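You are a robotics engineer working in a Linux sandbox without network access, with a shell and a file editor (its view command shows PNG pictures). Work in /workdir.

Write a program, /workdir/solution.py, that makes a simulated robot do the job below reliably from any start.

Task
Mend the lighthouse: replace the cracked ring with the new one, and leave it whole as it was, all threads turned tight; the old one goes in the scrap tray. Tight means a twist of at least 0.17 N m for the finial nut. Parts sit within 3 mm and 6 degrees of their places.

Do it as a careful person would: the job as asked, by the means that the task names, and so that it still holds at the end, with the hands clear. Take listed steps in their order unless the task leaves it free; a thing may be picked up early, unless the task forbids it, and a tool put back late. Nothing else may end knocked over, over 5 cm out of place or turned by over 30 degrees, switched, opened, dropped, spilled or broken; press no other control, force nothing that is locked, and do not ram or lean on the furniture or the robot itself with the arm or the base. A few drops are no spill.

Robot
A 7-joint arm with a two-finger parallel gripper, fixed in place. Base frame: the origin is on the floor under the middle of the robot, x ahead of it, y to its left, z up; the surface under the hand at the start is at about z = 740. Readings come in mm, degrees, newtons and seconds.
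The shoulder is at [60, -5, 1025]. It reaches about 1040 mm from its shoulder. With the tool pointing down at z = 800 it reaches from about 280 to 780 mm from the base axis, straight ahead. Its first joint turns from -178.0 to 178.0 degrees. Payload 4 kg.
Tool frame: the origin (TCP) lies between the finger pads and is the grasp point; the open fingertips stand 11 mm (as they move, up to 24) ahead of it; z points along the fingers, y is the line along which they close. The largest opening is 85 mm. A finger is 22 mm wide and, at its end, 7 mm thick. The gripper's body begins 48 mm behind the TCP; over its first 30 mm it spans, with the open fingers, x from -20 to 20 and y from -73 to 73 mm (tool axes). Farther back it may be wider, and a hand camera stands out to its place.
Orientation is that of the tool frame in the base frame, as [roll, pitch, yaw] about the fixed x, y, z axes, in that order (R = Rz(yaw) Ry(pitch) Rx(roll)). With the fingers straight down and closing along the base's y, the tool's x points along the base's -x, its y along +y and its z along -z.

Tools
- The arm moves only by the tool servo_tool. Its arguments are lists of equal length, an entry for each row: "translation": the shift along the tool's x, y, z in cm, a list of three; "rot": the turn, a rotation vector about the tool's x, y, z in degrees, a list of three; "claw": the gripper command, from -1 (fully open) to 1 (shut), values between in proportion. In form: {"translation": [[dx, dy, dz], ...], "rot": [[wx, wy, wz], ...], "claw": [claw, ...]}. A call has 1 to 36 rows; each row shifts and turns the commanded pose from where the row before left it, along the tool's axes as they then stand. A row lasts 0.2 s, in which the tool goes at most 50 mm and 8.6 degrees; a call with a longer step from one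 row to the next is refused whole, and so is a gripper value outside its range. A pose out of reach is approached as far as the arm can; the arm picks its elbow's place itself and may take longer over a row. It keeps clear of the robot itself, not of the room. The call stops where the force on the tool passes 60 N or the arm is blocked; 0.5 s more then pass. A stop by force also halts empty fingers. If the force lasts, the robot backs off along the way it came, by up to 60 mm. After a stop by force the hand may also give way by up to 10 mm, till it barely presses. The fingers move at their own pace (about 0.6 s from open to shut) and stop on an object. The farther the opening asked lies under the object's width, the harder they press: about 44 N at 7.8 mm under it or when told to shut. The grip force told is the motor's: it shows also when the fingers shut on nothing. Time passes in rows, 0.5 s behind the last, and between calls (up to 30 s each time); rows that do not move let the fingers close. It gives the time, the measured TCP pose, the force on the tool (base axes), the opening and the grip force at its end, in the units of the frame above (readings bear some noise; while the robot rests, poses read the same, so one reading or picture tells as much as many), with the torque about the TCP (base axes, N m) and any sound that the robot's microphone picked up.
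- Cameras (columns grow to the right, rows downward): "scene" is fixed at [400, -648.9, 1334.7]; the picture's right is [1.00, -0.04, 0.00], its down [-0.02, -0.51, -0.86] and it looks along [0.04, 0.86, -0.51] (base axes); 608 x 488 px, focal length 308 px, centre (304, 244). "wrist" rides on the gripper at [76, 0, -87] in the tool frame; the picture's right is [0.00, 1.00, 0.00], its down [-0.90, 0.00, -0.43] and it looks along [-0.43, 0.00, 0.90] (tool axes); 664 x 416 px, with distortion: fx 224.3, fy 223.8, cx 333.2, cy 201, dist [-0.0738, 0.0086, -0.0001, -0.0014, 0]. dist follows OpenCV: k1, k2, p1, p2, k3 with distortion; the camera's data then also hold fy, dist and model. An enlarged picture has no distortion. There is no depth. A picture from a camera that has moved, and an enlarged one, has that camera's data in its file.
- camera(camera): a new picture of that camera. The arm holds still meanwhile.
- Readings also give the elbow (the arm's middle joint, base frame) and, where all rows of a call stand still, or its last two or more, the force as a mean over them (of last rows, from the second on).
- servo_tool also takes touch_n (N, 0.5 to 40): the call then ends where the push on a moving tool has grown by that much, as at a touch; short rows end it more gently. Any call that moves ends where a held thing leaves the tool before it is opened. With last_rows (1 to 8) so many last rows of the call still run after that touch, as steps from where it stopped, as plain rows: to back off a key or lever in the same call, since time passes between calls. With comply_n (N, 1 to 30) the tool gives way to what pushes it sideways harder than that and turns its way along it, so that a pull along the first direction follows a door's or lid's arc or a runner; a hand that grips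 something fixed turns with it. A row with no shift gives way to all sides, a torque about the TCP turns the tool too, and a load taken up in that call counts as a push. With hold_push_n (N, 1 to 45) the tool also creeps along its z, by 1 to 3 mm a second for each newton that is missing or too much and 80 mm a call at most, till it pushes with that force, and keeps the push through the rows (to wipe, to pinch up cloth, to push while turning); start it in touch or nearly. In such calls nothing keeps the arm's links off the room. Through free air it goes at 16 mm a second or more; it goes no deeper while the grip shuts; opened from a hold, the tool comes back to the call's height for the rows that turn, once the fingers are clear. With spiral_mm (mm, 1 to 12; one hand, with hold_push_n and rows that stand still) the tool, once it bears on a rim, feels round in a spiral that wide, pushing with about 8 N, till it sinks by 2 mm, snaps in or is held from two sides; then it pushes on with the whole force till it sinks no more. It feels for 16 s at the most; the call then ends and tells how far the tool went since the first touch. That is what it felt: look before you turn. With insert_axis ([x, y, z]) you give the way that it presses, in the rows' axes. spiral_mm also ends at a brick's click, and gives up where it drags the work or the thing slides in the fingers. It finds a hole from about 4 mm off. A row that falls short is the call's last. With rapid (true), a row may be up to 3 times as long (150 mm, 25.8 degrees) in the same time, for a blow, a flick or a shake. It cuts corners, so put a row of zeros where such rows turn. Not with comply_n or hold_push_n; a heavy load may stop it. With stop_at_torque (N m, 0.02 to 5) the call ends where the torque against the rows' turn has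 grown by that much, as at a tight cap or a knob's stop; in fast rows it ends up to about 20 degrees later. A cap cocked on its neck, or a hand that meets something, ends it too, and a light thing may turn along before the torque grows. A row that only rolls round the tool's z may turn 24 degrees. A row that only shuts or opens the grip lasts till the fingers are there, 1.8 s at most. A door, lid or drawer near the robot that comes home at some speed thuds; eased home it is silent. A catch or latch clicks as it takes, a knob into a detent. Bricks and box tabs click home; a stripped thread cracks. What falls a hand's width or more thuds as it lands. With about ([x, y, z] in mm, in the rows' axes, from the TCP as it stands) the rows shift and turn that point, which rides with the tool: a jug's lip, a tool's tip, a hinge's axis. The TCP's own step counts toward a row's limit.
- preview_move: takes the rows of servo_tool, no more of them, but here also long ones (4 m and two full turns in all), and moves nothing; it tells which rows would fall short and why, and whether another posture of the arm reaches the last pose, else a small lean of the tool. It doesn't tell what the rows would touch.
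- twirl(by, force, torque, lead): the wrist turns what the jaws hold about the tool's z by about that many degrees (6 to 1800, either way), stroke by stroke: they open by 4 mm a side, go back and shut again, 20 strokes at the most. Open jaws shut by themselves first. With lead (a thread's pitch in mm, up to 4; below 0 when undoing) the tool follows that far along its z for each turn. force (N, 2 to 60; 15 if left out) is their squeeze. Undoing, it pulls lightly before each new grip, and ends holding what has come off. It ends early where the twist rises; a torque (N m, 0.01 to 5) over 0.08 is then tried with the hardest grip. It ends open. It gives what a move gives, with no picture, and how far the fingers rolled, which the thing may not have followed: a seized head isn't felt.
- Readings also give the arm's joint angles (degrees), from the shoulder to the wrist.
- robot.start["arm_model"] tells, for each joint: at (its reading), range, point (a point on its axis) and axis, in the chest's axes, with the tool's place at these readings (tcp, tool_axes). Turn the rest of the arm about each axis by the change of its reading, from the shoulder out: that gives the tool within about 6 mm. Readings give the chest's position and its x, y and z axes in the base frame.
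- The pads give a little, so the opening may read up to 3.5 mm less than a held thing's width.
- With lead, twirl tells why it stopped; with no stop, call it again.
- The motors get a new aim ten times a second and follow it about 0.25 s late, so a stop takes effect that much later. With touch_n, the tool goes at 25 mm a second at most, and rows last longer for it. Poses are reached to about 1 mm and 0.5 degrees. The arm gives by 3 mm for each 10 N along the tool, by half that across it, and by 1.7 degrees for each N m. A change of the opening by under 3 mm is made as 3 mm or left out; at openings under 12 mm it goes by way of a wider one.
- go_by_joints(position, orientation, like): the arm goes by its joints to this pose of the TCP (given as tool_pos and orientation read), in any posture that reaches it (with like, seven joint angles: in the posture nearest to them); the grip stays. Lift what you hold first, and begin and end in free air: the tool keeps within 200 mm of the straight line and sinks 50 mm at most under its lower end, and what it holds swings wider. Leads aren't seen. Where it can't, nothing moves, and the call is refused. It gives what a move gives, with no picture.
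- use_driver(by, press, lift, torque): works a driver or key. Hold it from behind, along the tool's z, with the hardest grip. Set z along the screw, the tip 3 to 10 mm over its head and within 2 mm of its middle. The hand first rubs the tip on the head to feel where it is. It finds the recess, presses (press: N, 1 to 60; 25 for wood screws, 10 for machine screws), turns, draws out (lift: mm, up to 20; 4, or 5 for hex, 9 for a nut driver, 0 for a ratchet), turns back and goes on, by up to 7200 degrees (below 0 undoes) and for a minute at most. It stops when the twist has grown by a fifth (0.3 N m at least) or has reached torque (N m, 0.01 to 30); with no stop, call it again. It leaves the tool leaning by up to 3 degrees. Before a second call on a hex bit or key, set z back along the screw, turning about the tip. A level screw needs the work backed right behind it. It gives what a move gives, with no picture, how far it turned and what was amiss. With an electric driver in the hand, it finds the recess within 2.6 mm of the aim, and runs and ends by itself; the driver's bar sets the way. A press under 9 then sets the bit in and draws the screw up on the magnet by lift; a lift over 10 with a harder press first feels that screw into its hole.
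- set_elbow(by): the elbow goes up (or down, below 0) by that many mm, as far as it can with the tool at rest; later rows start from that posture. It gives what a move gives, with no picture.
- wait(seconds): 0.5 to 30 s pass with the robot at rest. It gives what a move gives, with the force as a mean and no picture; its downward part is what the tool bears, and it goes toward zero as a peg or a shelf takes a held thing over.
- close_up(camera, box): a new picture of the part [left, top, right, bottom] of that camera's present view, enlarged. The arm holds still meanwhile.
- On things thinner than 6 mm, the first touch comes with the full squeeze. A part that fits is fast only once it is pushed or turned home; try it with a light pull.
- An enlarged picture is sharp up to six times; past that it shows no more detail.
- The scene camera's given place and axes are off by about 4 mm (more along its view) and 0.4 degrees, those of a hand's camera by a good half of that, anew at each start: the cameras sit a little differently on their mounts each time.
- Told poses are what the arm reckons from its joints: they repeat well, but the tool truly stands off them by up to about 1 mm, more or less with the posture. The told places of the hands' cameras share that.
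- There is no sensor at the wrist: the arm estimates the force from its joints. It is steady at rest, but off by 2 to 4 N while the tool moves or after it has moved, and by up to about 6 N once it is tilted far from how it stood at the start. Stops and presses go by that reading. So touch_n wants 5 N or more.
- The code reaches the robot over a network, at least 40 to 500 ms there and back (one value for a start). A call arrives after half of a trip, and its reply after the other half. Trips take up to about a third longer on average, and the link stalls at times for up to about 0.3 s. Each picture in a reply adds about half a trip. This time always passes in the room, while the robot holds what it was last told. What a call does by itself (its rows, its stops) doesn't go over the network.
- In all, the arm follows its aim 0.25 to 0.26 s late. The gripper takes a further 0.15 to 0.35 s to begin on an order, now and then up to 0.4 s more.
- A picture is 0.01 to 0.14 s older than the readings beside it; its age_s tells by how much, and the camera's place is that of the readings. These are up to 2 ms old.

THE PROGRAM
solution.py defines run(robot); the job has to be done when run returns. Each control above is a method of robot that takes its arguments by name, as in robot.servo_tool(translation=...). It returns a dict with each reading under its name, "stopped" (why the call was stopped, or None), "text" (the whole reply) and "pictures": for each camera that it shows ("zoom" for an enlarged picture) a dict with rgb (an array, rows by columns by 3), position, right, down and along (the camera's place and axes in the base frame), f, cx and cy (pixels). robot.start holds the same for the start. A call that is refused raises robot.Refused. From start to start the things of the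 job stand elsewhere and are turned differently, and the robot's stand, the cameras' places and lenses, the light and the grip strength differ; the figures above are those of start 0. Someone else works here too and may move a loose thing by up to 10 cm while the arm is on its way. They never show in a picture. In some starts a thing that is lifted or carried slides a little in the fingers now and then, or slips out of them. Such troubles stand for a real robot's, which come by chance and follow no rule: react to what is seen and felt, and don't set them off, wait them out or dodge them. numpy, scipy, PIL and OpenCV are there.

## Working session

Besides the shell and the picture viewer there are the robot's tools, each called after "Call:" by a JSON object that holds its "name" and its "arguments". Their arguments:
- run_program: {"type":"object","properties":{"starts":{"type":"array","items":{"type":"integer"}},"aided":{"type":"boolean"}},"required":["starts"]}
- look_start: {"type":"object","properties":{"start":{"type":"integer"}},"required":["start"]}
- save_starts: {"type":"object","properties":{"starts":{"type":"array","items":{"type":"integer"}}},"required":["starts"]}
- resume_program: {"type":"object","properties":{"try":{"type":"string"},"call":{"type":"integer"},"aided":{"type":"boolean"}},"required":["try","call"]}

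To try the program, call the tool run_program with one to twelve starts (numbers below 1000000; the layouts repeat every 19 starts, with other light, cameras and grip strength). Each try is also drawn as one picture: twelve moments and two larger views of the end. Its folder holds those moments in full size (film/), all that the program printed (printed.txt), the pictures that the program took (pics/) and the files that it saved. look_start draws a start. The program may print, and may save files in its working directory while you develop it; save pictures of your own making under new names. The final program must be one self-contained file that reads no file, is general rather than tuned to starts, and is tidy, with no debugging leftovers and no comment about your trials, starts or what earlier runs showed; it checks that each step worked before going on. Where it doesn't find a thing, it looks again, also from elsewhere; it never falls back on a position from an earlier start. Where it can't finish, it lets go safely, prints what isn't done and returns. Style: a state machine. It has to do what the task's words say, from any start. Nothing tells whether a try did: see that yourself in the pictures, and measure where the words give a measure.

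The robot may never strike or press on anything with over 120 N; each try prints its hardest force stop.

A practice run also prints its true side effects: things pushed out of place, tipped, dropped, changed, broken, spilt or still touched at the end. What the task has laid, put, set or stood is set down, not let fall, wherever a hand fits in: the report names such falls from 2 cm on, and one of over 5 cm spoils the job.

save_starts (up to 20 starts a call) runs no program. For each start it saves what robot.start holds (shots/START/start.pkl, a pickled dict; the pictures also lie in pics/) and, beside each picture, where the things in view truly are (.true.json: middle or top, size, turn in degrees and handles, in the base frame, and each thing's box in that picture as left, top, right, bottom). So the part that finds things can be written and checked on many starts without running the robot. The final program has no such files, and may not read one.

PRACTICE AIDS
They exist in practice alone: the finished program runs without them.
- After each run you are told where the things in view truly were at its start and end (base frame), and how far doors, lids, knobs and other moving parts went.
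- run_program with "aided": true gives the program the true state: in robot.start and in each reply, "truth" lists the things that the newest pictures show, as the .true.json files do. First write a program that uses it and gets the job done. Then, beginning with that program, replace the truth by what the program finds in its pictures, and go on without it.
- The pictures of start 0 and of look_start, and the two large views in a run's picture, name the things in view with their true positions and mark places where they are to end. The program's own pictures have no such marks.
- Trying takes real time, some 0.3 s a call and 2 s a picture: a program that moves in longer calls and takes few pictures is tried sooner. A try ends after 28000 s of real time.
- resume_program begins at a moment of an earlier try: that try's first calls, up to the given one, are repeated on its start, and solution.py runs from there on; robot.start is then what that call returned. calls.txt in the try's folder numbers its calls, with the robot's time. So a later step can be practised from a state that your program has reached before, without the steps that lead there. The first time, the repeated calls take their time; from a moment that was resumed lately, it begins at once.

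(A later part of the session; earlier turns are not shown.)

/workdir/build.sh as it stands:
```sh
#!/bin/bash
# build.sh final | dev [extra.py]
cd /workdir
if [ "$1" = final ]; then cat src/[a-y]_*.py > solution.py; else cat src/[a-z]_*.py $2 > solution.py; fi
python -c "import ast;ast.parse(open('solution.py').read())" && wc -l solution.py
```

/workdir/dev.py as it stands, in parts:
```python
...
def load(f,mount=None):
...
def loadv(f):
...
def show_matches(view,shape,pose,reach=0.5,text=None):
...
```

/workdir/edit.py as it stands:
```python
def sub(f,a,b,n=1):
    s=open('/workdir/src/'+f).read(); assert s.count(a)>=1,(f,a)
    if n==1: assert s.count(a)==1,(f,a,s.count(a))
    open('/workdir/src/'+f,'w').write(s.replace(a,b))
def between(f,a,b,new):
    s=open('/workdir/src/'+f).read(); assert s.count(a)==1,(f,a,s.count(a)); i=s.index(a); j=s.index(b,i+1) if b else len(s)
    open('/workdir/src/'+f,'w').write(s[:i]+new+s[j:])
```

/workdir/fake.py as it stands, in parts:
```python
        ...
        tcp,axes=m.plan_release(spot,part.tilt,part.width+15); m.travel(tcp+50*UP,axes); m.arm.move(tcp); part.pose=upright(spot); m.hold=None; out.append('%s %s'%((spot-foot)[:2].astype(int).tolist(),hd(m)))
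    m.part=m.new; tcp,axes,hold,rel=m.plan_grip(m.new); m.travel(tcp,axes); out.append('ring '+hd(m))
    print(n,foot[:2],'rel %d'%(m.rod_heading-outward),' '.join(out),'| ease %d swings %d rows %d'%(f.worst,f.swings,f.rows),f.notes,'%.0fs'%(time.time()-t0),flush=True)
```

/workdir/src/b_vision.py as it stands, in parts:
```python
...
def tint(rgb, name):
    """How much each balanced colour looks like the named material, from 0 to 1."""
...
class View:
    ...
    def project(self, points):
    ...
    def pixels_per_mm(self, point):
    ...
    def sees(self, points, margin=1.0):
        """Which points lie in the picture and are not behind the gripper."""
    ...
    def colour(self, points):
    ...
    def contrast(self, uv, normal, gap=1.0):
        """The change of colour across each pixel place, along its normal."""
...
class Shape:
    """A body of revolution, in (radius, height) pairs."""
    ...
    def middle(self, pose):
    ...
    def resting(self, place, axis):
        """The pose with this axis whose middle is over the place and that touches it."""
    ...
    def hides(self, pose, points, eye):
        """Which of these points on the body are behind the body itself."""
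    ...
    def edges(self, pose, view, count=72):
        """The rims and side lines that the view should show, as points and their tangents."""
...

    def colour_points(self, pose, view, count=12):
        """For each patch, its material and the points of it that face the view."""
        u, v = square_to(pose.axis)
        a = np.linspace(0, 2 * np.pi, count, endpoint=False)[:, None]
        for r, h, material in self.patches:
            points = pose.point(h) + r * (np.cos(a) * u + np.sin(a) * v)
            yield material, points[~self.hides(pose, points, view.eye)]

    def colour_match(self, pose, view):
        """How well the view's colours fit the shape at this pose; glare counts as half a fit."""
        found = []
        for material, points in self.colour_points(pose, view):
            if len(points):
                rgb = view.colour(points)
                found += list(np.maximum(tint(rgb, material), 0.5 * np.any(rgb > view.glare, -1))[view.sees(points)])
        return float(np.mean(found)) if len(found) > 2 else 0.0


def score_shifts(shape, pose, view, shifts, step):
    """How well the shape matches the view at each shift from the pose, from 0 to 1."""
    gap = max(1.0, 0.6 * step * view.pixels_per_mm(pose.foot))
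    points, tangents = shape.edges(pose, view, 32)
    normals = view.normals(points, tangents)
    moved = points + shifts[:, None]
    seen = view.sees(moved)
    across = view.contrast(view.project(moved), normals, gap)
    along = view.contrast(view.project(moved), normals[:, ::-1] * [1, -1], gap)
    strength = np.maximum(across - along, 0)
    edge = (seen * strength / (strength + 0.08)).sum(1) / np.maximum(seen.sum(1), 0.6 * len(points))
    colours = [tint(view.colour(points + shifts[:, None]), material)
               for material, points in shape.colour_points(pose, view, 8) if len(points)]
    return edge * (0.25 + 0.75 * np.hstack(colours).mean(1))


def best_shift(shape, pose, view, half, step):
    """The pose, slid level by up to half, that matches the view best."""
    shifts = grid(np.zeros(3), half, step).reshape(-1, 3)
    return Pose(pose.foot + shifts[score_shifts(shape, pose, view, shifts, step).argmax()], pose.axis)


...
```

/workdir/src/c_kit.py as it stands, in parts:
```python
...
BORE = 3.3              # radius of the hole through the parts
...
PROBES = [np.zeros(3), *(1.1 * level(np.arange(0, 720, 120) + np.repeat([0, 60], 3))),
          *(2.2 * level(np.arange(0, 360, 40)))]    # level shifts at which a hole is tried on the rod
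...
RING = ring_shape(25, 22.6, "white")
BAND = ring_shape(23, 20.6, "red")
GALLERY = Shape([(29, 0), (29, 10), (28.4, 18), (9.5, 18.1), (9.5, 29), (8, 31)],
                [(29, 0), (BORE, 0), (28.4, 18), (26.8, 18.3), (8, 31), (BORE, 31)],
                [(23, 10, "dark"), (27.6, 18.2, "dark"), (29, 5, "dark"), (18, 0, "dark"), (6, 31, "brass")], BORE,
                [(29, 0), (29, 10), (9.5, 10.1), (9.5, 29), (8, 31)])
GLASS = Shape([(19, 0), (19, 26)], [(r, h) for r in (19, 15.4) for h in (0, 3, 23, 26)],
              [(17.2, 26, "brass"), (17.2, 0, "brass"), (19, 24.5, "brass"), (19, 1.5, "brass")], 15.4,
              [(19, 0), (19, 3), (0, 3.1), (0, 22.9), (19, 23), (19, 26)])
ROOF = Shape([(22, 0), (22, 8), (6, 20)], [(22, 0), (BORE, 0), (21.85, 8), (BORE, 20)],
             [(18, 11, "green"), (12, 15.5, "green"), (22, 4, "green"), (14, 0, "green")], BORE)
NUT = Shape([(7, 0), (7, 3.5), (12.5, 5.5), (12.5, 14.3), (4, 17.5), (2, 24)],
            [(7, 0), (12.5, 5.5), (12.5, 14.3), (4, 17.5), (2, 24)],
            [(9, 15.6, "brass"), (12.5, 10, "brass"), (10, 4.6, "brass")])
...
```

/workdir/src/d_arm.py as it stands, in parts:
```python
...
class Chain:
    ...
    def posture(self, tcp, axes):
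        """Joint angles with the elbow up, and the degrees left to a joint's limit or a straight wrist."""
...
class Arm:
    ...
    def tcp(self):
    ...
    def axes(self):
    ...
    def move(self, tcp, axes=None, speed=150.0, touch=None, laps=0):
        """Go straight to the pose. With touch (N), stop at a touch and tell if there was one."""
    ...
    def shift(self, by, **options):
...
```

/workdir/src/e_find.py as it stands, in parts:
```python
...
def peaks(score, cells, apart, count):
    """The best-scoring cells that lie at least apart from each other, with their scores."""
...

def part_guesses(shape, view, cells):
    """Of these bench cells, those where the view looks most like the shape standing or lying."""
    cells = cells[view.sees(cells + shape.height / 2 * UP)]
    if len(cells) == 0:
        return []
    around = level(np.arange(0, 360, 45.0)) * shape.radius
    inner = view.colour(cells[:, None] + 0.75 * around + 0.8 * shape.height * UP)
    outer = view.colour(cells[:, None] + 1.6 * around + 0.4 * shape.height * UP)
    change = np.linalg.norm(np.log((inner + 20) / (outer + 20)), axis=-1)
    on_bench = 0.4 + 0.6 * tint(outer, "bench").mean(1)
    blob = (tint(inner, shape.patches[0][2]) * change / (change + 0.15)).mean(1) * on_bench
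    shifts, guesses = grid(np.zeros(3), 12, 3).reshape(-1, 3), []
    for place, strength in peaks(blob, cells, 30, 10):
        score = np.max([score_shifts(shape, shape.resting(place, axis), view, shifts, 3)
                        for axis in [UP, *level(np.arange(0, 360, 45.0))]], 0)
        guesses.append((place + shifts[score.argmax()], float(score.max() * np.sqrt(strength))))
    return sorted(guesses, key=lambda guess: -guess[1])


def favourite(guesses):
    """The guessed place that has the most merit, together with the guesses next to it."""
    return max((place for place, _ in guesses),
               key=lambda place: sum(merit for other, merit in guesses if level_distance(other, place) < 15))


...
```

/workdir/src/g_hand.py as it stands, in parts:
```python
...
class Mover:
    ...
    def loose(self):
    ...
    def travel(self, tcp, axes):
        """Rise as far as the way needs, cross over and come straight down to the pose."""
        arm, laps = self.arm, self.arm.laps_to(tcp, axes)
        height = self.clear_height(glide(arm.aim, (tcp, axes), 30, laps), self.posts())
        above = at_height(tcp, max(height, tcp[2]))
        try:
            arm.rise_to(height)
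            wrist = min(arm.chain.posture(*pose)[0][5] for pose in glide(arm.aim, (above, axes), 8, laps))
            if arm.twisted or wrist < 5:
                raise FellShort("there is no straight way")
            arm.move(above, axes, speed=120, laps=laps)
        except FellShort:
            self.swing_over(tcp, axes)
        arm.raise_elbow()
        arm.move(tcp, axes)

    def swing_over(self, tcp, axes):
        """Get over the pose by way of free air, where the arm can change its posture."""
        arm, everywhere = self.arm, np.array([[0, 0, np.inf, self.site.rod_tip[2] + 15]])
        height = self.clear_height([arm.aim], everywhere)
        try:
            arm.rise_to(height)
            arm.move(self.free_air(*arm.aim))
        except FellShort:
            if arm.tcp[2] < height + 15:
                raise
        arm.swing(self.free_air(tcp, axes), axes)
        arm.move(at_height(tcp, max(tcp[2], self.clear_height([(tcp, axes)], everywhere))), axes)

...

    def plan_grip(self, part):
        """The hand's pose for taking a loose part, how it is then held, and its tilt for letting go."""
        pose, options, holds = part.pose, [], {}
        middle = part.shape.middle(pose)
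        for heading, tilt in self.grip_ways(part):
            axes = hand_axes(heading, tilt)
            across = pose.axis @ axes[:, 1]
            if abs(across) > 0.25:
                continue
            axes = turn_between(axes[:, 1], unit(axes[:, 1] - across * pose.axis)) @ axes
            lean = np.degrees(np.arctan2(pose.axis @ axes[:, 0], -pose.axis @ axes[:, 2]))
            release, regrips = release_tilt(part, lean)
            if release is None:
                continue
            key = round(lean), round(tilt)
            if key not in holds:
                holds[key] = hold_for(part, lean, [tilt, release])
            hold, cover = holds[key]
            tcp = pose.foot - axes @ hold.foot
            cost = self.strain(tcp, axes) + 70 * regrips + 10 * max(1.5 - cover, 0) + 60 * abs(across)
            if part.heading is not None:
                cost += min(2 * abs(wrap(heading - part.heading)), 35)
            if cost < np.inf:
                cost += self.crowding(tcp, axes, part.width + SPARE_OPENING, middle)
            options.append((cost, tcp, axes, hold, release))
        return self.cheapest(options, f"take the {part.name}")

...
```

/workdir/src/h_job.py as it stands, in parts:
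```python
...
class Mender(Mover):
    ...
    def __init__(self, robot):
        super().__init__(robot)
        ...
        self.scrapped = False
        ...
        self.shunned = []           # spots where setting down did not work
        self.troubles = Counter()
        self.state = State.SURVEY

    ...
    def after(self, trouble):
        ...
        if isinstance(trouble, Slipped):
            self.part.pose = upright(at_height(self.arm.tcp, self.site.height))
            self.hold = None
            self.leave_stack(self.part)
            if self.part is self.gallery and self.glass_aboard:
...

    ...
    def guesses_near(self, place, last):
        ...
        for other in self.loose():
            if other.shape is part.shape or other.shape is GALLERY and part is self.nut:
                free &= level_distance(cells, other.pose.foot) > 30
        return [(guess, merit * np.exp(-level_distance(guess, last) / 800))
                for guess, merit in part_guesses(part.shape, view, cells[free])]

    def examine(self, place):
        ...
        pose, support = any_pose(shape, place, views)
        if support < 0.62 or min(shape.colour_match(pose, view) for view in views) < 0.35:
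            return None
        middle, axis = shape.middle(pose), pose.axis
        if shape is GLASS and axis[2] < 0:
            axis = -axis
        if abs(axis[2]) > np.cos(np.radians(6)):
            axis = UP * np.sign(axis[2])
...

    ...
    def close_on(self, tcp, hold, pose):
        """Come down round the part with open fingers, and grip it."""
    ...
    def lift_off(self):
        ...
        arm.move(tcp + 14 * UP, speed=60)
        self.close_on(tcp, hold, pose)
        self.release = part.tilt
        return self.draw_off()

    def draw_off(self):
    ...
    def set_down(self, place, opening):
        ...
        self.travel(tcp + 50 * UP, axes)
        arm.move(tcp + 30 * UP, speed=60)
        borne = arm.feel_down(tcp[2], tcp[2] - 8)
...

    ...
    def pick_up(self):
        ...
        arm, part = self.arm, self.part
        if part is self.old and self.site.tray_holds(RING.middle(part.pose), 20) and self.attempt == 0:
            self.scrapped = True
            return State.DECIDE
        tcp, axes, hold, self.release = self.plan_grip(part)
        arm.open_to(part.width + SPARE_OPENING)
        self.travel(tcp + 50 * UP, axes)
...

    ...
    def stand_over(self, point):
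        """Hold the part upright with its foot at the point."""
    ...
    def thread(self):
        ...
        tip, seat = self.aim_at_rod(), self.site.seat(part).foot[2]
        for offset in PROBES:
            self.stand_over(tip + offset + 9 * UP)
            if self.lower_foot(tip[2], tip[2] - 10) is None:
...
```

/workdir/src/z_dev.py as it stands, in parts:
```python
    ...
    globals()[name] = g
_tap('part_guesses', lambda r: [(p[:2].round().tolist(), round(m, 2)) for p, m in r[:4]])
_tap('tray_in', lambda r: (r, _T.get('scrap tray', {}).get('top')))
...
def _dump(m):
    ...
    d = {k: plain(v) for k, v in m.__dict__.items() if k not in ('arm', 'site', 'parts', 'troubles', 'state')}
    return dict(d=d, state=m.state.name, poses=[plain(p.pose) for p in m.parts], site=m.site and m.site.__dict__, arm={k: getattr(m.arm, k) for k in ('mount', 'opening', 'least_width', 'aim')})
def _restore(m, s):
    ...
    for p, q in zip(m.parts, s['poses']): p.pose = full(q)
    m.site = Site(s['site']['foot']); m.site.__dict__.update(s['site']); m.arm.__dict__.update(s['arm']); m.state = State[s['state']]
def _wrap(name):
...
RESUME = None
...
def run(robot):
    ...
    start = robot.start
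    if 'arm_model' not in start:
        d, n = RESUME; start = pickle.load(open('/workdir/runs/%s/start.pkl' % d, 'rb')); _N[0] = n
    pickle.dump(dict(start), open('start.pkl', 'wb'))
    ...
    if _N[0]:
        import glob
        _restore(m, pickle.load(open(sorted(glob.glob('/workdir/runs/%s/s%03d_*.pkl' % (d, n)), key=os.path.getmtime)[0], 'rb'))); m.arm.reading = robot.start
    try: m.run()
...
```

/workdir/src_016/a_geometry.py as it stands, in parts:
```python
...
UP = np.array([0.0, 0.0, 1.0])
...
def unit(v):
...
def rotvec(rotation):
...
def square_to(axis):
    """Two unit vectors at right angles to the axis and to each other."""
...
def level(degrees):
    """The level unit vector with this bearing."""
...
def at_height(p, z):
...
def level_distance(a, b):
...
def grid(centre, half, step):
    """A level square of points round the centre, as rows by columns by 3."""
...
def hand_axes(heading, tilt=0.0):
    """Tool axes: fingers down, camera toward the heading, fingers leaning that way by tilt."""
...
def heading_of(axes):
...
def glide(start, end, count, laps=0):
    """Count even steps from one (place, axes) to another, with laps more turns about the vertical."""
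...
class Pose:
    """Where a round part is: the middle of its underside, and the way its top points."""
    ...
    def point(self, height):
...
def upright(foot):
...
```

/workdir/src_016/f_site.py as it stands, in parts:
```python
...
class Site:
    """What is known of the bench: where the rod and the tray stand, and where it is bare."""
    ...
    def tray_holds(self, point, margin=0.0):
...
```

```bash
cd /workdir && python - <<'E'
from edit import *
between('c_kit.py','GALLERY = ','GLASS = ','''GALLERY = Shape([(21, 0), (29, 2), (29, 10), (28.4, 18), (9.4, 18.1), (9.4, 29), (8, 31)],
                [(29, 2), (BORE, 0), (28.4, 18), (26.8, 18.3), (8, 31), (BORE, 31)],
                [(23, 10, "dark"), (27.6, 18.2, "dark"), (29, 6, "dark"), (18, 0, "dark"),
                 (6, 31, "brass"), (9.4, 25, "brass")], BORE,
                [(21, 0), (29, 2), (29, 10), (14, 10.1), (14, 15), (9.3, 17), (9.3, 29), (8, 31)])
''')
between('b_vision.py','    def colour_points(','def best_shift(','''    def colour_points(self, pose, view, count=12):
        """For each material, the points of its patches that face the view."""
        u, v = square_to(pose.axis)
        a = np.linspace(0, 2 * np.pi, count, endpoint=False)[:, None]
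        for material in {patch[2] for patch in self.patches}:
            points = np.vstack([pose.point(h) + r * (np.cos(a) * u + np.sin(a) * v)
                                for r, h, made_of in self.patches if made_of == material])
            shown = ~self.hides(pose, points, view.eye)
            if shown.sum() > 2:
                yield material, points[shown]

    def colour_match(self, pose, view):
        """How well the view's colours fit the shape at this pose; glare counts as half a fit."""
        fits = []
        for material, points in self.colour_points(pose, view):
            rgb, seen = view.colour(points), view.sees(points)
            if seen.sum() > 2:
                fits.append(np.maximum(tint(rgb, material), 0.5 * np.any(rgb > view.glare, -1))[seen].mean())
        return float(min(fits, default=0.0))


def score_shifts(shape, pose, view, shifts, step):
    """How well the shape matches the view at each shift from the pose, from 0 to 1."""
    gap = max(1.0, 0.6 * step * view.pixels_per_mm(pose.foot))
    points, tangents = shape.edges(pose, view, 32)
    normals = view.normals(points, tangents)
    moved = points + shifts[:, None]
    seen = view.sees(moved)
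    across = view.contrast(view.project(moved), normals, gap)
    along = view.contrast(view.project(moved), normals[:, ::-1] * [1, -1], gap)
    strength = np.maximum(across - along, 0)
    edge = (seen * strength / (strength + 0.08)).sum(1) / np.maximum(seen.sum(1), 0.6 * len(points))
    colours = [tint(view.colour(points + shifts[:, None]), material).mean(1)
               for material, points in shape.colour_points(pose, view, 8)]
    return edge * (0.25 + 0.75 * np.mean(colours or [0.0], 0))


''')
E
cat > w9.py <<'E'
# rank of the true place among the guesses, over logged search views
from dev import *
import re
S={'lamp gallery':GALLERY,'narrow band':BAND,'lantern roof':ROOF,'finial nut':NUT,'new ring':RING,'cracked ring':RING,'lantern glass':GLASS}
want=sys.argv[2:]
for d in sorted(glob.glob(sys.argv[1])):
    out=[]
    for l in open(d+'/log.txt'):
        if l.startswith('=='): name=' '.join(l.split()[4:6])
        m=re.match(r'\s+\[(\d+)\] part_guesses',l)
        if m and name in want and len(out)<6:
            v=loadv(d+'/v%03d.pkl'%int(m[1])); t=v.T.get({'new ring':'ring'}.get(name,name))
            if not t or t['call']!=int(m[1]) or t['centre'][2]<700: continue
            c=np.array(t['centre']); foot=np.array(v.T['tower foot']['centre']); cells=grid(at_height(v.eye,740),420,4).reshape(-1,3); cells=cells[level_distance(cells,foot)>38]
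            if not v.sees(c[None])[0]: continue
            g=part_guesses(S[name],v,cells); tr=[x for p,x in g if level_distance(p,c)<20]; fa=[x for p,x in g if level_distance(p,c)>=35]
            out.append('%s %.2f/%.2f'%(name[-4:],max(tr,default=0),max(fa,default=0)))
    if out: print(d[5:],out,flush=True)
E
export OMP_NUM_THREADS=1; (python w9.py 'runs/018*' 'lamp gallery' > /tmp/a & python w9.py 'runs/01[678]*' 'finial nut' 'narrow band' 'lantern roof' > /tmp/b; wait); cat /tmp/a /tmp/b
```

```text
018_start103 ['lery 0.70/0.19']
018_start106 ['lery 0.26/0.19', 'lery 0.25/0.25', 'lery 0.29/0.22', 'lery 0.27/0.20', 'lery 0.23/0.21', 'lery 0.46/0.22']
018_start111 ['lery 0.39/0.19', 'lery 0.42/0.21', 'lery 0.23/0.27', 'lery 0.25/0.22', 'lery 0.00/0.21', 'lery 0.43/0.21']
018_start112 ['lery 0.59/0.17', 'lery 0.61/0.24', 'lery 0.58/0.19', 'lery 0.47/0.26', 'lery 0.26/0.25', 'lery 0.33/0.17']
016_start1 [' nut 0.39/0.11', ' nut 0.32/0.12', ' nut 0.30/0.12']
016_start10 ['roof 0.65/0.02', ' nut 0.15/0.08', ' nut 0.19/0.07', ' nut 0.18/0.09', ' nut 0.16/0.13', ' nut 0.15/0.01']
016_start8 [' nut 0.17/0.08', ' nut 0.16/0.08', ' nut 0.14/0.05', ' nut 0.17/0.12', ' nut 0.19/0.09', ' nut 0.27/0.07']
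017_start8 [' nut 0.41/0.08']
018_start101 ['roof 0.74/0.03', 'band 0.70/0.41']
018_start103 ['band 0.72/0.07']
018_start106 ['roof 0.56/0.00']
018_start107 ['band 0.69/0.43']
018_start108 ['band 0.77/0.36', 'roof 0.20/0.01']
018_start109 ['band 0.22/0.34', 'band 0.26/0.43', 'band 0.20/0.00', 'band 0.00/0.29', 'band 0.00/0.44', 'band 0.23/0.29']
018_start111 ['band 0.66/0.44', 'band 0.60/0.06']
018_start112 ['roof 0.63/0.00']
018_start113 ['roof 0.37/0.03', 'roof 0.71/0.19']
018_start120 ['roof 0.63/0.03']
```

```bash
cd /workdir && python - <<'E'
from edit import *
sub('h_job.py','if support < 0.62 or min(shape','if support < 0.66 or min(shape')
sub('h_job.py','''        middle, axis = shape.middle(pose), pose.axis
''','''        middle, axis = shape.middle(pose), pose.axis
        if any(other.shape is shape and level_distance(shape.middle(other.pose), middle) < 25 for other in self.loose()):
            return None
''')
sub('h_job.py','''            self.part.pose = upright(at_height(self.arm.tcp, self.site.height))
            self.hold = None
''','''            self.part.pose = upright(at_height(self.arm.tcp, self.site.height))
            self.hold = self.part.heading = None
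''')
sub('h_job.py','''        if part is self.old and self.site.tray_holds(RING.middle(part.pose), 20) and self.attempt == 0:
''','''        laid_down = part.heading is not None or self.attempt >= 2
        if part is self.old and laid_down and self.site.tray_holds(RING.middle(part.pose), 20):
''')
sub('h_job.py','''self.plan_grip(part)
''','''self.plan_grip(part, self.tried)
        self.tried.append(axes)
''')
sub('h_job.py','''        self.close_on(tcp, hold, pose)
        arm.shift(40 * UP, speed=60)
''','''        self.close_on(tcp, hold, pose)
        self.tried.clear()
        arm.shift(42 * UP, speed=60)
''')
sub('h_job.py','''        self.troubles = Counter()
''','''        self.tried = []             # the hand's axes in grips that did not work
        self.troubles = Counter()
''')
sub('h_job.py','arm.move(tcp + 30 * UP, speed=60)','arm.move(tcp + 38 * UP, speed=60)')
sub('h_job.py','''        for offset in PROBES:
            self.stand_over(tip + offset + 9 * UP)''','''        for offset in PROBES if self.attempt else PROBES[:4]:
            self.stand_over(tip + offset + 9 * UP)''')
sub('h_job.py','''        for offset in PROBES:
            arm.shift(4''','''        for offset in PROBES if self.attempt else PROBES[:4]:
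            arm.shift(4''')
sub('g_hand.py','def plan_grip(self, part):','def plan_grip(self, part, tried):')
sub('g_hand.py','''            if part.heading is not None:
''','''            cost += 60 * sum(np.linalg.norm(rotvec(axes.T @ other)) < 25 for other in tried[1:])
            if part.heading is not None:
''')
sub('g_hand.py','''            wrist = min(arm.chain.posture(*pose)[0][5] for pose in glide(arm.aim, (above, axes), 8, laps))
            if arm.twisted or wrist < 5:
''','''            wrist = [arm.chain.posture(*pose)[0][5] for pose in glide(arm.aim, (above, axes), 12, laps)]
            if arm.twisted or min(wrist) < 5 or max(wrist) > arm.chain.limits[5, 1]:
''')
sub('g_hand.py','''            if arm.tcp[2] < height + 15:
                raise
''','''            if arm.tcp[2] < height + 15:
                arm.move(at_height(arm.tcp, height + 40), hand_axes(heading_of(arm.axes), 10), speed=60)
''')
sub('z_dev.py','''        d, n = RESUME; start''','''        import glob
        d, n = min(RESUME, key=lambda e: np.linalg.norm(pickle.load(open(glob.glob('/workdir/runs/%s/s%03d_*.pkl' % e)[0], 'rb'))['arm']['aim'][0] - start['tool_pos'])); start''')
sub('z_dev.py',"    m.site = Site(s['site']","    for p, h in zip(m.parts, s.get('headings', [])): p.heading = h\n    m.site = Site(s['site']")
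sub('z_dev.py',"return dict(d=d, state","return dict(d=d, headings=[p.heading for p in m.parts], state")
E
sed -i 's/m.plan_grip(m.new)/m.plan_grip(m.new,[])/' fake.py
echo "RESUME=[('018_start106',134),('018_start111',447),('018_start112',257)]" > /tmp/r.py; ./build.sh dev /tmp/r.py; ls runs/018_start106/s134* runs/018_start111/s447* runs/018_start112/s257*
```

```text
1838 solution.py
runs/018_start106/s134_find.pkl
runs/018_start111/s447_find.pkl
runs/018_start112/s257_decide.pkl
runs/018_start112/s257_pick_up.pkl
```

Call:
{"name": "resume_program", "arguments": {"try": "018_start106", "call": 134, "aided": true}}

```text
start 106: the program crashed; ended at 433 s after 0 calls; force stops 0; side effects: none; picture: runs/019_start106/film.png
truly, at the start (base frame, mm): tower foot middle [550.0, 166.0, 783.0], turned -90.0 degrees; wide band middle [550.0, 166.0, 809.0], turned -90.0 degrees; ring middle [631.0, -45.0, 753.0], turned 168.0 degrees; narrow band middle [550.0, 166.0, 861.0], turned -90.0 degrees; lamp gallery middle [550.0, 166.0, 889.0], turned -90.0 degrees; lantern glass middle [550.0, 166.0, 897.0], turned -90.0 degrees; lantern roof middle [550.0, 166.0, 920.0], turned -90.0 degrees; finial nut middle [550.0, 166.0, 942.0], turned -90.0 degrees; cracked ring middle [550.0, 166.0, 835.0], turned -90.0 degrees; scrap tray top [605.0, 376.0, 744.0], turned -63.0 degrees; rock base middle [550.0, 150.0, 839.0], turned -90.0 degrees
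truly, at the end (base frame, mm): tower foot middle [550.0, 166.0, 783.0], turned -90.0 degrees; wide band middle [550.0, 166.0, 809.0], turned -90.0 degrees; ring middle [631.0, -45.0, 753.0], turned 168.0 degrees; narrow band middle [550.0, 166.0, 861.0], turned -90.0 degrees; lamp gallery middle [511.0, -48.0, 770.0], turned -67.0 degrees; lantern glass middle [479.0, -68.0, 759.0], turned -67.0 degrees; lantern roof middle [512.0, 401.0, 750.0], turned -51.0 degrees; finial nut middle [394.0, 166.0, 752.0], turned 6.0 degrees; cracked ring middle [550.0, 166.0, 835.0], turned -90.0 degrees; rock base middle [550.0, 150.0, 839.0], turned -90.0 degrees; leaflet middle [799.0, -147.0, 873.0], turned -93.0 degrees; scrap tray middle [605.0, 376.0, 751.0], turned -63.0 degrees
Traceback (most recent call last):
  File "solution.py", line 1829, in run
    m = _M[0] = Mender(_Spy(robot, start))
                ~~~~~~^^^^^^^^^^^^^^^^^^^^
  File "solution.py", line 1213, in __init__
    super().__init__(robot)
    ~~~~~~~~~~~~~~~~^^^^^^^
  File "solution.py", line 996, in __init__
    self.arm = Arm(robot)
               ~~~^^^^^^^
  File "solution.py", line 607, in __init__
    wrist, scene = (robot.start["pictures"][camera] for camera in ("wrist", "scene"))
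    ^^^^^^^^^^^^
  File "solution.py", line 607, in <genexpr>
    wrist, scene = (robot.start["pictures"][camera] for camera in ("wrist", "scene"))
                    ~~~~~~~~~~~~~~~~~~~~~~~^^^^^^^^
KeyError: 'wrist'
```

Call:
{"name": "resume_program", "arguments": {"try": "018_start111", "call": 447, "aided": true}}

```text
start 111: the program crashed; ended at 817 s after 0 calls; force stops 0; side effects: none; picture: runs/020_start111/film.png
truly, at the start (base frame, mm): tower foot middle [550.0, 216.0, 783.0], turned -90.0 degrees; wide band middle [550.0, 216.0, 809.0], turned -90.0 degrees; ring middle [503.0, -21.0, 753.0], turned 55.0 degrees; narrow band middle [550.0, 216.0, 861.0], turned -90.0 degrees; lamp gallery middle [550.0, 216.0, 889.0], turned -90.0 degrees; lantern glass middle [550.0, 216.0, 897.0], turned -90.0 degrees; lantern roof middle [550.0, 216.0, 920.0], turned -90.0 degrees; finial nut middle [550.0, 216.0, 942.0], turned -90.0 degrees; cracked ring middle [550.0, 216.0, 835.0], turned -90.0 degrees
truly, at the end (base frame, mm): tower foot middle [550.0, 216.0, 783.0], turned -90.0 degrees; wide band middle [550.0, 216.0, 809.0], turned -90.0 degrees; ring middle [550.0, 216.0, 835.0], turned -125.0 degrees; narrow band middle [550.0, 216.0, 861.0], turned 147.0 degrees; lamp gallery middle [758.0, 524.0, 770.0], turned 158.0 degrees; lantern glass middle [575.0, -75.0, 753.0], turned -109.0 degrees; lantern roof middle [395.0, 302.0, 750.0], turned -67.0 degrees; finial nut middle [394.0, 207.0, 752.0], turned 2.0 degrees; cracked ring middle [609.0, 410.0, 757.0], turned 148.0 degrees; scrap tray top [608.0, 411.0, 744.0], turned -86.0 degrees; rock base middle [550.0, 200.0, 839.0], turned -90.0 degrees; scrap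 tray middle [608.0, 411.0, 751.0], turned -86.0 degrees; leaflet middle [848.0, 17.0, 873.0], turned -104.0 degrees
Traceback (most recent call last):
  File "solution.py", line 1829, in run
    m = _M[0] = Mender(_Spy(robot, start))
                ~~~~~~^^^^^^^^^^^^^^^^^^^^
  File "solution.py", line 1213, in __init__
    super().__init__(robot)
    ~~~~~~~~~~~~~~~~^^^^^^^
  File "solution.py", line 996, in __init__
    self.arm = Arm(robot)
               ~~~^^^^^^^
  File "solution.py", line 607, in __init__
    wrist, scene = (robot.start["pictures"][camera] for camera in ("wrist", "scene"))
    ^^^^^^^^^^^^
  File "solution.py", line 607, in <genexpr>
    wrist, scene = (robot.start["pictures"][camera] for camera in ("wrist", "scene"))
                    ~~~~~~~~~~~~~~~~~~~~~~~^^^^^^^^
KeyError: 'wrist'
```

Call:
{"name": "resume_program", "arguments": {"try": "018_start112", "call": 257, "aided": true}}

```text
start 112: the program crashed; ended at 614 s after 0 calls; force stops 0; side effects: none; picture: runs/021_start112/film.png
truly, at the start (base frame, mm): tower foot middle [600.0, 116.0, 783.0], turned -90.0 degrees; wide band middle [600.0, 116.0, 809.0], turned -90.0 degrees; ring middle [516.0, -67.0, 753.0], turned -152.0 degrees; narrow band middle [600.0, 116.0, 861.0], turned -90.0 degrees; lamp gallery middle [600.0, 116.0, 889.0], turned -90.0 degrees; lantern glass middle [600.0, 116.0, 897.0], turned -90.0 degrees; lantern roof middle [600.0, 116.0, 920.0], turned -90.0 degrees; finial nut middle [600.0, 116.0, 942.0], turned -90.0 degrees; cracked ring middle [600.0, 116.0, 835.0], turned -90.0 degrees; scrap tray top [595.0, 282.0, 744.0], turned -79.0 degrees; rock base middle [600.0, 100.0, 839.0], turned -90.0 degrees
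truly, at the end (base frame, mm): tower foot middle [600.0, 116.0, 783.0], turned -90.0 degrees; wide band middle [601.0, 116.0, 809.0], turned -90.0 degrees; ring middle [599.0, 117.0, 835.0], turned 14.0 degrees; narrow band middle [600.0, 116.0, 861.0], turned -90.0 degrees; lamp gallery middle [500.0, 59.0, 761.0], turned -78.0 degrees; lantern glass middle [424.0, 59.0, 753.0], turned -131.0 degrees; lantern roof middle [258.0, 581.0, 750.0], turned -127.0 degrees; finial nut middle [444.0, 116.0, 752.0], turned -10.0 degrees; cracked ring middle [596.0, 281.0, 757.0], turned 160.0 degrees; scrap tray top [595.0, 282.0, 744.0], turned -79.0 degrees; rock base middle [600.0, 100.0, 839.0], turned -90.0 degrees; scrap tray middle [595.0, 282.0, 751.0], turned -79.0 degrees; leaflet middle [841.0, -219.0, 873.0], turned -100.0 degrees
Traceback (most recent call last):
  File "solution.py", line 1829, in run
    m = _M[0] = Mender(_Spy(robot, start))
                ~~~~~~^^^^^^^^^^^^^^^^^^^^
  File "solution.py", line 1213, in __init__
    super().__init__(robot)
    ~~~~~~~~~~~~~~~~^^^^^^^
  File "solution.py", line 996, in __init__
    self.arm = Arm(robot)
               ~~~^^^^^^^
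  File "solution.py", line 607, in __init__
    wrist, scene = (robot.start["pictures"][camera] for camera in ("wrist", "scene"))
    ^^^^^^^^^^^^
  File "solution.py", line 607, in <genexpr>
    wrist, scene = (robot.start["pictures"][camera] for camera in ("wrist", "scene"))
                    ~~~~~~~~~~~~~~~~~~~~~~~^^^^^^^^
KeyError: 'wrist'
```

```bash
cd /workdir && python - <<'E'
from edit import *
sub('z_dev.py',"if 'arm_model' not in start:","if start['time_s'] > 1:")
E
./build.sh dev /tmp/r.py
```

```text
1838 solution.py
```

Call:
{"name": "resume_program", "arguments": {"try": "018_start106", "call": 134, "aided": true}}

```text
start 106: the program ran to its end; ended at 2378 s after 583 calls; force stops 0; side effects: none; picture: runs/022_start106/film.png
truly, at the start (base frame, mm): tower foot middle [550.0, 166.0, 783.0], turned -90.0 degrees; wide band middle [550.0, 166.0, 809.0], turned -90.0 degrees; ring middle [631.0, -45.0, 753.0], turned 168.0 degrees; narrow band middle [550.0, 166.0, 861.0], turned -90.0 degrees; lamp gallery middle [550.0, 166.0, 889.0], turned -90.0 degrees; lantern glass middle [550.0, 166.0, 897.0], turned -90.0 degrees; lantern roof middle [550.0, 166.0, 920.0], turned -90.0 degrees; finial nut middle [550.0, 166.0, 942.0], turned -90.0 degrees; cracked ring middle [550.0, 166.0, 835.0], turned -90.0 degrees; scrap tray top [605.0, 376.0, 744.0], turned -63.0 degrees; rock base middle [550.0, 150.0, 839.0], turned -90.0 degrees
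truly, at the end (base frame, mm): tower foot middle [550.0, 166.0, 783.0], turned -90.0 degrees; wide band middle [549.0, 166.0, 809.0], turned -90.0 degrees; ring middle [550.0, 166.0, 835.0], turned 176.0 degrees; narrow band middle [549.0, 166.0, 861.0], turned -89.0 degrees; lamp gallery middle [550.0, 166.0, 889.0], turned 152.0 degrees; lantern glass middle [479.0, -68.0, 759.0], turned -67.0 degrees; lantern roof middle [512.0, 401.0, 750.0], turned -51.0 degrees; finial nut middle [394.0, 166.0, 752.0], turned 6.0 degrees; cracked ring middle [605.0, 374.0, 757.0], turned -99.0 degrees; scrap tray top [605.0, 376.0, 744.0], turned -63.0 degrees; leaflet middle [799.0, -147.0, 873.0], turned -93.0 degrees; rock base middle [550.0, 150.0, 839.0], turned -90.0 degrees
pick_up, lantern glass: it is no longer where it was
find, lantern glass: it is not in view
find, lantern glass: it is not in view
find, lantern glass: it is not in view
find, lantern glass: it is not in view
find, lantern glass: it is not in view
Not done: the lantern glass is not on the tower; the lantern roof is not on the tower; the finial nut is not on the tower; the nut is not known to be END t=2378.0 calls 717
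```

```bash
cd /workdir && awk '/^== /{p=($0 ~ /(lamp gallery|glass)/)} p' runs/022_start106/log.txt | grep -v 'set_elbow\|go_by' | sed 's/stopped in row.*//' | cut -c1-160 | head -40; cat > w6.py <<'E'
from dev import *
import re
def logged(d,n):
    l=[x for x in open(f'runs/{d}/log.txt') if f'[{n}] any_pose' in x][0]
    m=re.search(r'foot \[(.*?)\] axis \[(.*?)\]',l); return Pose(np.array(m[1].split(),float),unit(np.array(m[2].split(),float)))
def crop(v,shape,q,r=45,size=400,text=''):
    im=show_matches(v,shape,q,0.6); c=v.project(shape.middle(q)); h=int(r*v.pixels_per_mm(q.foot))
    im=cv2.resize(cv2.getRectSubPix(im,(2*h,2*h),tuple(map(float,c))),(size,size)); cv2.putText(im,text,(5,20),0,.6,(0,255,255),2); return im
E
```

```text
== [134] t=432.6 find lamp gallery  stack 2
   [138] part_guesses [([500.0, -58.0], 0.24), ([168.0, -97.0], 0.2), ([596.0, 138.0], 0.19), ([168.0, -6.0], 0.19)]
   [144] any_pose sup 0.87 col [0.94, 0.62] foot [523.13 -40.59 766.3 ] axis [-0.87 -0.45  0.21] err [-1.4  0.5 -0.5] lean 78.1/79 12.2s
== [258] t=648.6 pick_up lamp gallery  stack 2
   plan take the lamp gallery cost 122 (array([504.64, -50.09, 781.16]), 'heading 207 tilt -25')
   [263] see lamp gallery ok sup 0.70 col 0.79 foot [521.8  -41.04 767.47] moved [-1.33 -0.45 -0.33] err [-2.4 -0.3  1. ] lean 76.7/79
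== [268] t=672.3 set_aside lamp gallery  stack 2
   plan set the lamp gallery down cost 43 (array([311.3 , 273.31, 762.78]), 'heading -63 tilt 53')
      [274] servo_tool t=685.9 tcp [311.9, 273.7, 765.3] w 58.0 F [1.0, -1.8, 1.6]: 
      [275] servo_tool t=687.3 tcp [311.8, 273.8, 765.2] w 58.0 F [1.1, -1.8, 0.9]: 
   [278] see lamp gallery ok sup 0.91 col 0.98 foot [315.82 265.78 739.83] moved [ 0.39 -0.81  0.  ] err [-0.2 -0.2  0.3] lean 0.0/0
== [279] t=690.2 pick_up lamp gallery  stack 2
   plan take the lamp gallery cost 21 (array([313.83, 269.69, 764.58]), 'heading -63 tilt 39')
   [283] see lamp gallery ok sup 0.92 col 1.00 foot [315.85 265.93 739.83] moved [0.03 0.15 0.  ] err [-0.2 -0.1  0.3] lean 0.0/0
== [293] t=710.2 thread lamp gallery  stack 2
   [298] see lamp gallery ok sup 1.00 col 1.00 foot [545.24 115.23 957.62] moved [0.21 0.69 0.39] err [0.2 0.1 0.1] lean 0.5/0
   [299] fit rod sup 0.97 col 1.00 foot [550.09 165.92 929.83] moved [ 0.11 -0.12 -0.  ] 
      [305] servo_tool t=738.2 tcp [550.1, 161.8, 898.3] w 58.0 F [1.1, -1.4, 0.7]: 
   [310] see lamp gallery ok sup 0.97 col 1.00 foot [550.32 165.82 874.73] moved [ 0.23 -0.1   0.9 ] err [ 0.4 -0.2  1.2] lean 0.3/0
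   [311] see lantern glass NO sup 0.87 col 0.00 foot [550.27 165.76 878.12] moved [ 0.18 -0.16 -5.71] err [ 71.2 233.7 132.1] lean 0.4/90
== [311] t=743.4 pick_up lantern glass  stack 3
   plan take the lantern glass cost 19 (array([527.27, -44.42, 775.91]), 'heading 106 tilt 39')
   [315] see lantern glass NO sup 0.08 col 0.00 foot [513.29 -42.48 739.83] moved [-12.21  -4.28   0.  ] err [34.3 25.5 -6.2] lean 0.0/90
pick_up, lantern glass: it is no longer where it was
== [315] t=750.1 find lantern glass  stack 3
   [319] part_guesses [([396.0, 166.0], 0.1), ([396.0, 170.0], 0.09), ([410.0, 155.0], 0.05), ([864.0, 27.0], 0.04)]
   [325] any_pose sup 0.29 col [0.17, 0.25] foot [395.91 170.55 738.82] axis [ 0.31 -0.64  0.7 ] err [-79.1 230.2 -11. ] lean 45.2/90 19.9s
   [328] part_guesses [([521.0, 260.0], 0.3), ([522.0, 240.0], 0.1), ([406.0, 153.0], 0.1), ([534.0, 260.0], 0.09)]
   [334] any_pose sup 0.45 col [0.06, 0.0] foot [508.68 246.62 774.09] axis [ 0.01 -0.94 -0.33] err [ 29.8 302.3  10.8] lean 109.2/90 19.7s
   [337] part_guesses [([631.0, 196.0], 0.16), ([396.0, 174.0], 0.11), ([406.0, 158.0], 0.09), ([609.0, 199.0], 0.04)]
   [343] any_pose sup 0.46 col [0.05, 0.0] foot [619.19 178.62 776.74] axis [-0.92 -0.   -0.39] err [128.2 246.6  12.6] lean 113.2/90 19.8s
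   [346] part_guesses [([801.0, -51.0], 0.04), ([819.0, -49.0], 0.02), ([520.0, 394.0], 0.02), ([496.0, 232.0], 0.02)]
   [353] any_pose sup 0.41 col [0.04, 0.02] foot [474.14 230.14 745.17] axis [ 0.93 -0.01  0.36] err [  7.3 298.   -9.2] lean 69.1/90 19.8s
   [356] part_guesses [([398.0, 163.0], 0.08), ([554.0, 100.0], 0.06), ([485.0, 220.0], 0.03), ([480.0, 220.0], 0.02)]
   [364] any_pose sup 0.57 col [0.05, 0.09] foot [472.96  76.22 744.17] axis [0.99 0.02 0.16] err [  6.8 144.5 -12.7] lean 80.7/90 19.3s
   [367] part_guesses [([395.0, 172.0], 0.11), ([399.0, 165.0], 0.09), ([392.0, 152.0], 0.03), ([-161.0, 84.0], 0.0)]
   [375] any_pose sup 0.50 col [0.09, 0.0] foot [ 727.83 -223.87  761.39] axis [-0.77 -0.48  0.42] err [ 238.8 -162.1    7.9] lean 64.9/90 19.8s
   [379] part_guesses [([812.0, 86.0], 0.05), ([709.0, -236.0], 0.04), ([785.0, -230.0], 0.03), ([810.0, -242.0], 0.03)]
   [386] any_pose sup 0.37 col [0.0, 0.03] foot [540.09 108.62 806.06] axis [ 0.5  -0.29 -0.81] err [ 67.6 172.8  36.5] lean 144.5/90 19.1s
   [390] part_guesses [([397.0, 174.0], 0.1), ([401.0, 183.0], 0.07), ([488.0, 225.0], 0.04), ([481.0, 233.0], 0.03)]
```

```bash
cd /workdir && python - <<'E'
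from w6 import *
ims=[]
for d,ns in (('022_start106',(319,328,346,379)),('018_start111',(463,472,482,491)),('018_start112',(266,276,286,145))):
    row=[]
    for n in ns:
        v=loadv(f'runs/{d}/v{n:03d}.pkl'); c=np.array(v.T['lantern glass']['centre']); u=v.project(c)
        im=np.clip(v.rgb,0,255).astype('u1')[:,:,::-1]; im=cv2.resize(cv2.getRectSubPix(im.copy(),(80,80),tuple(map(float,u))),(320,320),interpolation=cv2.INTER_NEAREST)
        cv2.putText(im,'%d %s'%(n,v.sees(c[None])[0]),(5,20),0,.6,(0,255,255),2); row.append(im)
    ims.append(np.hstack(row))
cv2.imwrite('pics/gl.png',np.vstack(ims))
E
```

```text
(no output)
```

View /workdir/pics/gl.png

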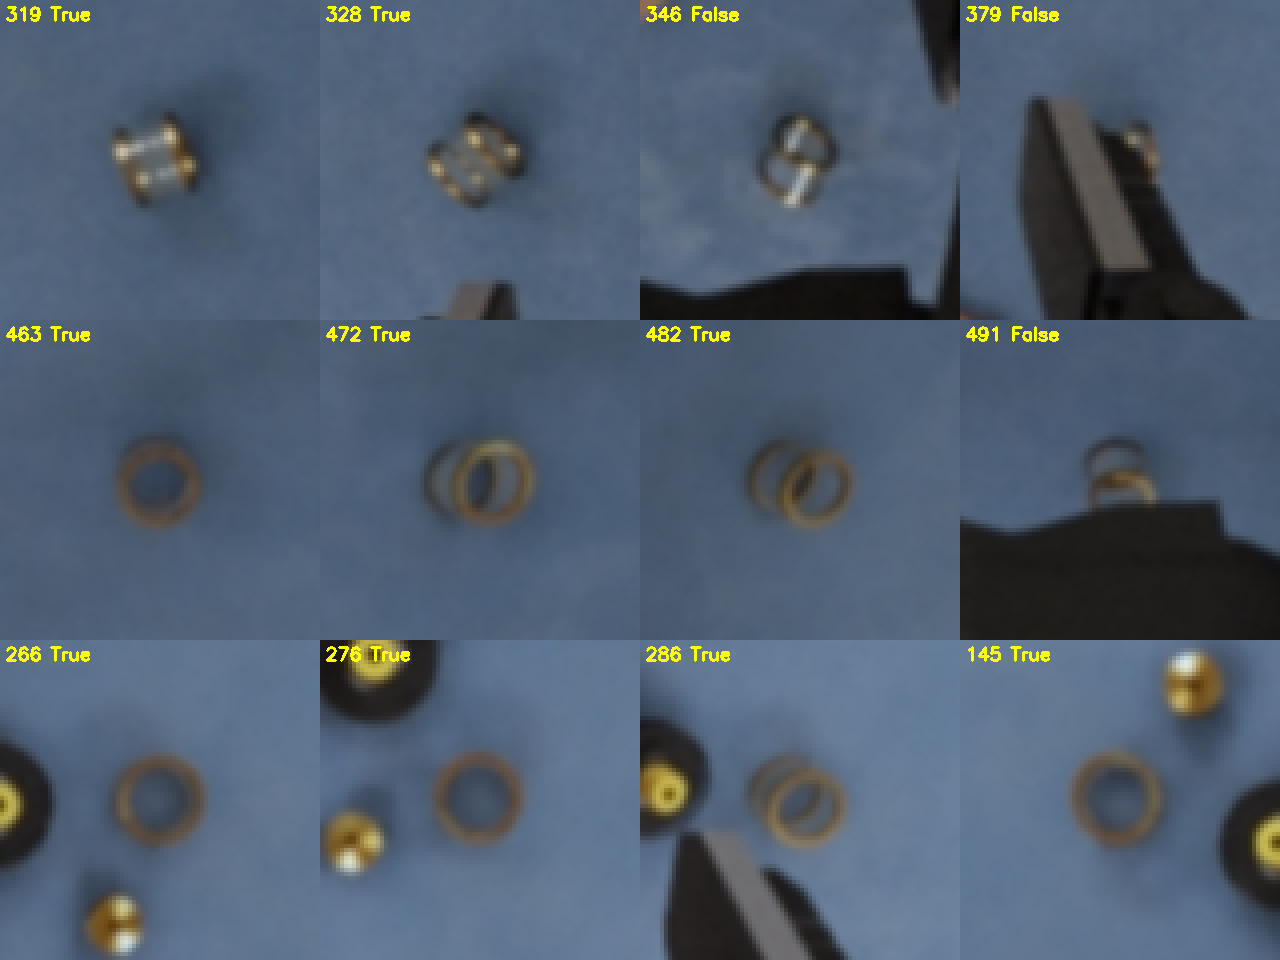

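```bash
cd /workdir && python - <<'E'
from edit import *
between('e_find.py','def part_guesses(','def favourite(','''def part_guesses(shape, view, cells):
    """Of these bench cells, those that look like the shape, or like a lone thing of its size."""
    cells = cells[view.sees(cells + shape.height / 2 * UP)]
    if len(cells) == 0:
        return []
    around, middles = level(np.arange(0, 360, 30.0)), cells[:, None] + shape.height / 2 * UP
    inner = view.colour(middles + 0.75 * shape.radius * around + 0.3 * shape.height * UP)
    outer = view.colour(middles + (shape.radius + 15) * around)
    change = np.linalg.norm(np.log((inner + 20) / (outer + 20)), axis=-1)
    on_bench = tint(outer, "bench").mean(1)
    blob = (tint(inner, shape.patches[0][2]) * change / (change + 0.15)).mean(1) * (0.4 + 0.6 * on_bench)
    shifts, guesses = grid(np.zeros(3), 12, 3).reshape(-1, 3), []
    for place, strength in peaks(blob, cells, 30, 10):
        score = np.max([score_shifts(shape, shape.resting(place, axis), view, shifts, 3)
                        for axis in [UP, *level(np.arange(0, 360, 45.0))]], 0)
        guesses.append((place + shifts[score.argmax()], float(score.max() * np.sqrt(strength))))
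    filled = 1 - tint(view.colour(middles + np.vstack([around, around / 2]) * 0.9 * shape.radius), "bench").mean(1)
    return guesses + peaks(0.3 * np.sqrt(filled) * on_bench ** 6, cells, 40, 4)


''')
sub('h_job.py','''            if other.shape is part.shape or other.shape is GALLERY and part is self.nut:
                free &= level_distance(cells, other.pose.foot) > 30
''','''            free &= level_distance(cells, other.shape.middle(other.pose)) > other.shape.radius + 5
''')
sub('z_dev.py',"for p, m in r[:4]]","for p, m in sorted(r, key=lambda e: -e[1])[:4]]")
E
cat > w9.py <<'E'
from dev import *
import re
S={'lamp gallery':GALLERY,'narrow band':BAND,'lantern roof':ROOF,'finial nut':NUT,'new ring':RING,'cracked ring':RING,'lantern glass':GLASS}
want=sys.argv[2:]; N=lambda n:{'new ring':'ring'}.get(n,n)
for d in sorted(glob.glob(sys.argv[1])):
    out=[]
    if not os.path.exists(d+'/log.txt'): continue
    for l in open(d+'/log.txt'):
        if l.startswith('=='):
            name=' '.join(l.split()[4:6])
            if name=='lamp gallery' and 'lantern glass' in want: name='lantern glass'
        m=re.match(r'\s+\[(\d+)\] part_guesses',l)
        if m and name in want and len(out)<5:
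            v=loadv(d+'/v%03d.pkl'%int(m[1])); t=v.T.get(N(name))
            if not t or t['call']!=int(m[1]) or t['centre'][2]<700: continue
            c=np.array(t['centre']); foot=np.array(v.T['tower foot']['centre']); cells=grid(at_height(v.eye,740),420,4).reshape(-1,3); cells=cells[level_distance(cells,foot)>38]
            for o in S:
                if o!=name and N(o) in v.T: cells=cells[level_distance(cells,np.array(v.T[N(o)]['centre']))>S[o].radius+5]
            if not v.sees(c[None])[0]: continue
            g=part_guesses(S[name],v,cells); sc=[(p,sum(x for q,x in g if level_distance(p,q)<15)) for p,_ in g]
            tr=[x for p,x in sc if level_distance(p,c)<20]; fa=[x for p,x in sc if level_distance(p,c)>=35]
            out.append('%s %.2f/%.2f'%(name[-4:],max(tr,default=0),max(fa,default=0)))
    if out: print(d[5:],*out,flush=True)
E
export OMP_NUM_THREADS=1; ( (python w9.py 'runs/0[12][82]*' 'lantern glass';  python w9.py 'runs/018*' 'lamp gallery') > /tmp/a & python w9.py 'runs/01[678]*' 'finial nut' 'narrow band' 'lantern roof' 'new ring' > /tmp/b; wait); cat /tmp/a; cut -c10- /tmp/b | tr '\n' ';'
```

```text
018_start103 lass 0.08/0.18
018_start106 lass 0.23/0.39 lass 0.24/0.26 lass 0.17/0.31 lass 0.09/0.05 lass 0.16/0.35
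018_start111 lass 0.27/0.18 lass 0.25/0.22 lass 0.29/0.31 lass 0.30/0.09 lass 0.31/0.04
018_start112 lass 0.23/0.15 lass 0.23/0.17 lass 0.22/0.22 lass 0.29/0.06 lass 0.34/0.18
018_start120 lass 0.28/0.16 lass 0.29/0.13 lass 0.00/0.19 lass 0.28/0.08 lass 0.30/0.18
022_start106 lass 0.23/0.27 lass 0.34/0.23 lass 0.29/0.34 lass 0.26/0.24 lass 0.00/0.23
018_start103 lery 0.00/0.19
018_start106 lery 0.38/0.21 lery 0.44/0.23 lery 0.54/0.38 lery 0.55/0.19 lery 0.36/0.17
018_start111 lery 0.40/0.32 lery 0.40/0.20 lery 0.24/0.27 lery 0.33/0.21 lery 0.00/0.37
018_start112 lery 0.64/0.22 lery 0.64/0.34 lery 0.64/0.42 lery 0.57/0.26 lery 0.25/0.23
0 ring 1.07/0.30;1 ring 1.06/0.35  nut 0.68/0.27  nut 0.62/0.32  nut 0.60/0.14;10 roof 0.99/0.17  nut 0.45/0.36  nut 0.46/0.35  nut 0.48/0.31  nut 0.46/0.12;13 ring 1.30/0.24;15 ring 1.14/0.87;17 ring 1.04/0.29 ring 0.00/0.27 ring 0.00/0.34 ring 0.00/0.34 ring 0.00/0.62;2 ring 1.03/0.28;3 ring 1.10/0.34;4 ring 1.09/0.37;6 ring 1.09/0.32;8 ring 1.10/0.31  nut 0.46/0.30  nut 0.45/0.29  nut 0.40/0.05  nut 0.47/0.30;11 ring 1.08/0.45 ring 1.07/0.30;110 ring 1.12/0.68;12 ring 1.11/0.30 ring 1.08/0.28;120 ring 1.13/0.36;14 ring 1.04/0.34;16 ring 1.13/0.28;18 ring 1.08/0.51;5 ring 1.13/0.33;7 ring 1.08/0.46;8 ring 1.11/0.31  nut 0.76/0.09;9 ring 1.04/0.38;101 ring 1.12/0.42 roof 0.99/0.17 band 1.00/0.41 ring 0.50/0.27 ring 0.00/0.27;102 ring 1.11/0.23;103 ring 1.08/0.33 band 1.14/0.18;104 ring 1.09/0.30 ring 1.08/0.48;106 ring 1.13/0.40 roof 0.93/0.17;107 ring 1.12/0.32 band 0.85/0.69;108 ring 1.10/0.25 band 1.09/0.65 roof 0.53/0.18;109 ring 0.88/0.39 band 0.20/0.43 band 0.27/0.70 band 0.27/0.13 band 0.00/0.50;111 band 0.65/0.86 band 0.88/0.18;112 ring 1.10/0.31 roof 1.01/0.10;113 ring 1.09/0.37 roof 0.46/0.17 roof 0.84/0.24;120 ring 1.13/0.33 roof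 0.95/0.09;
```

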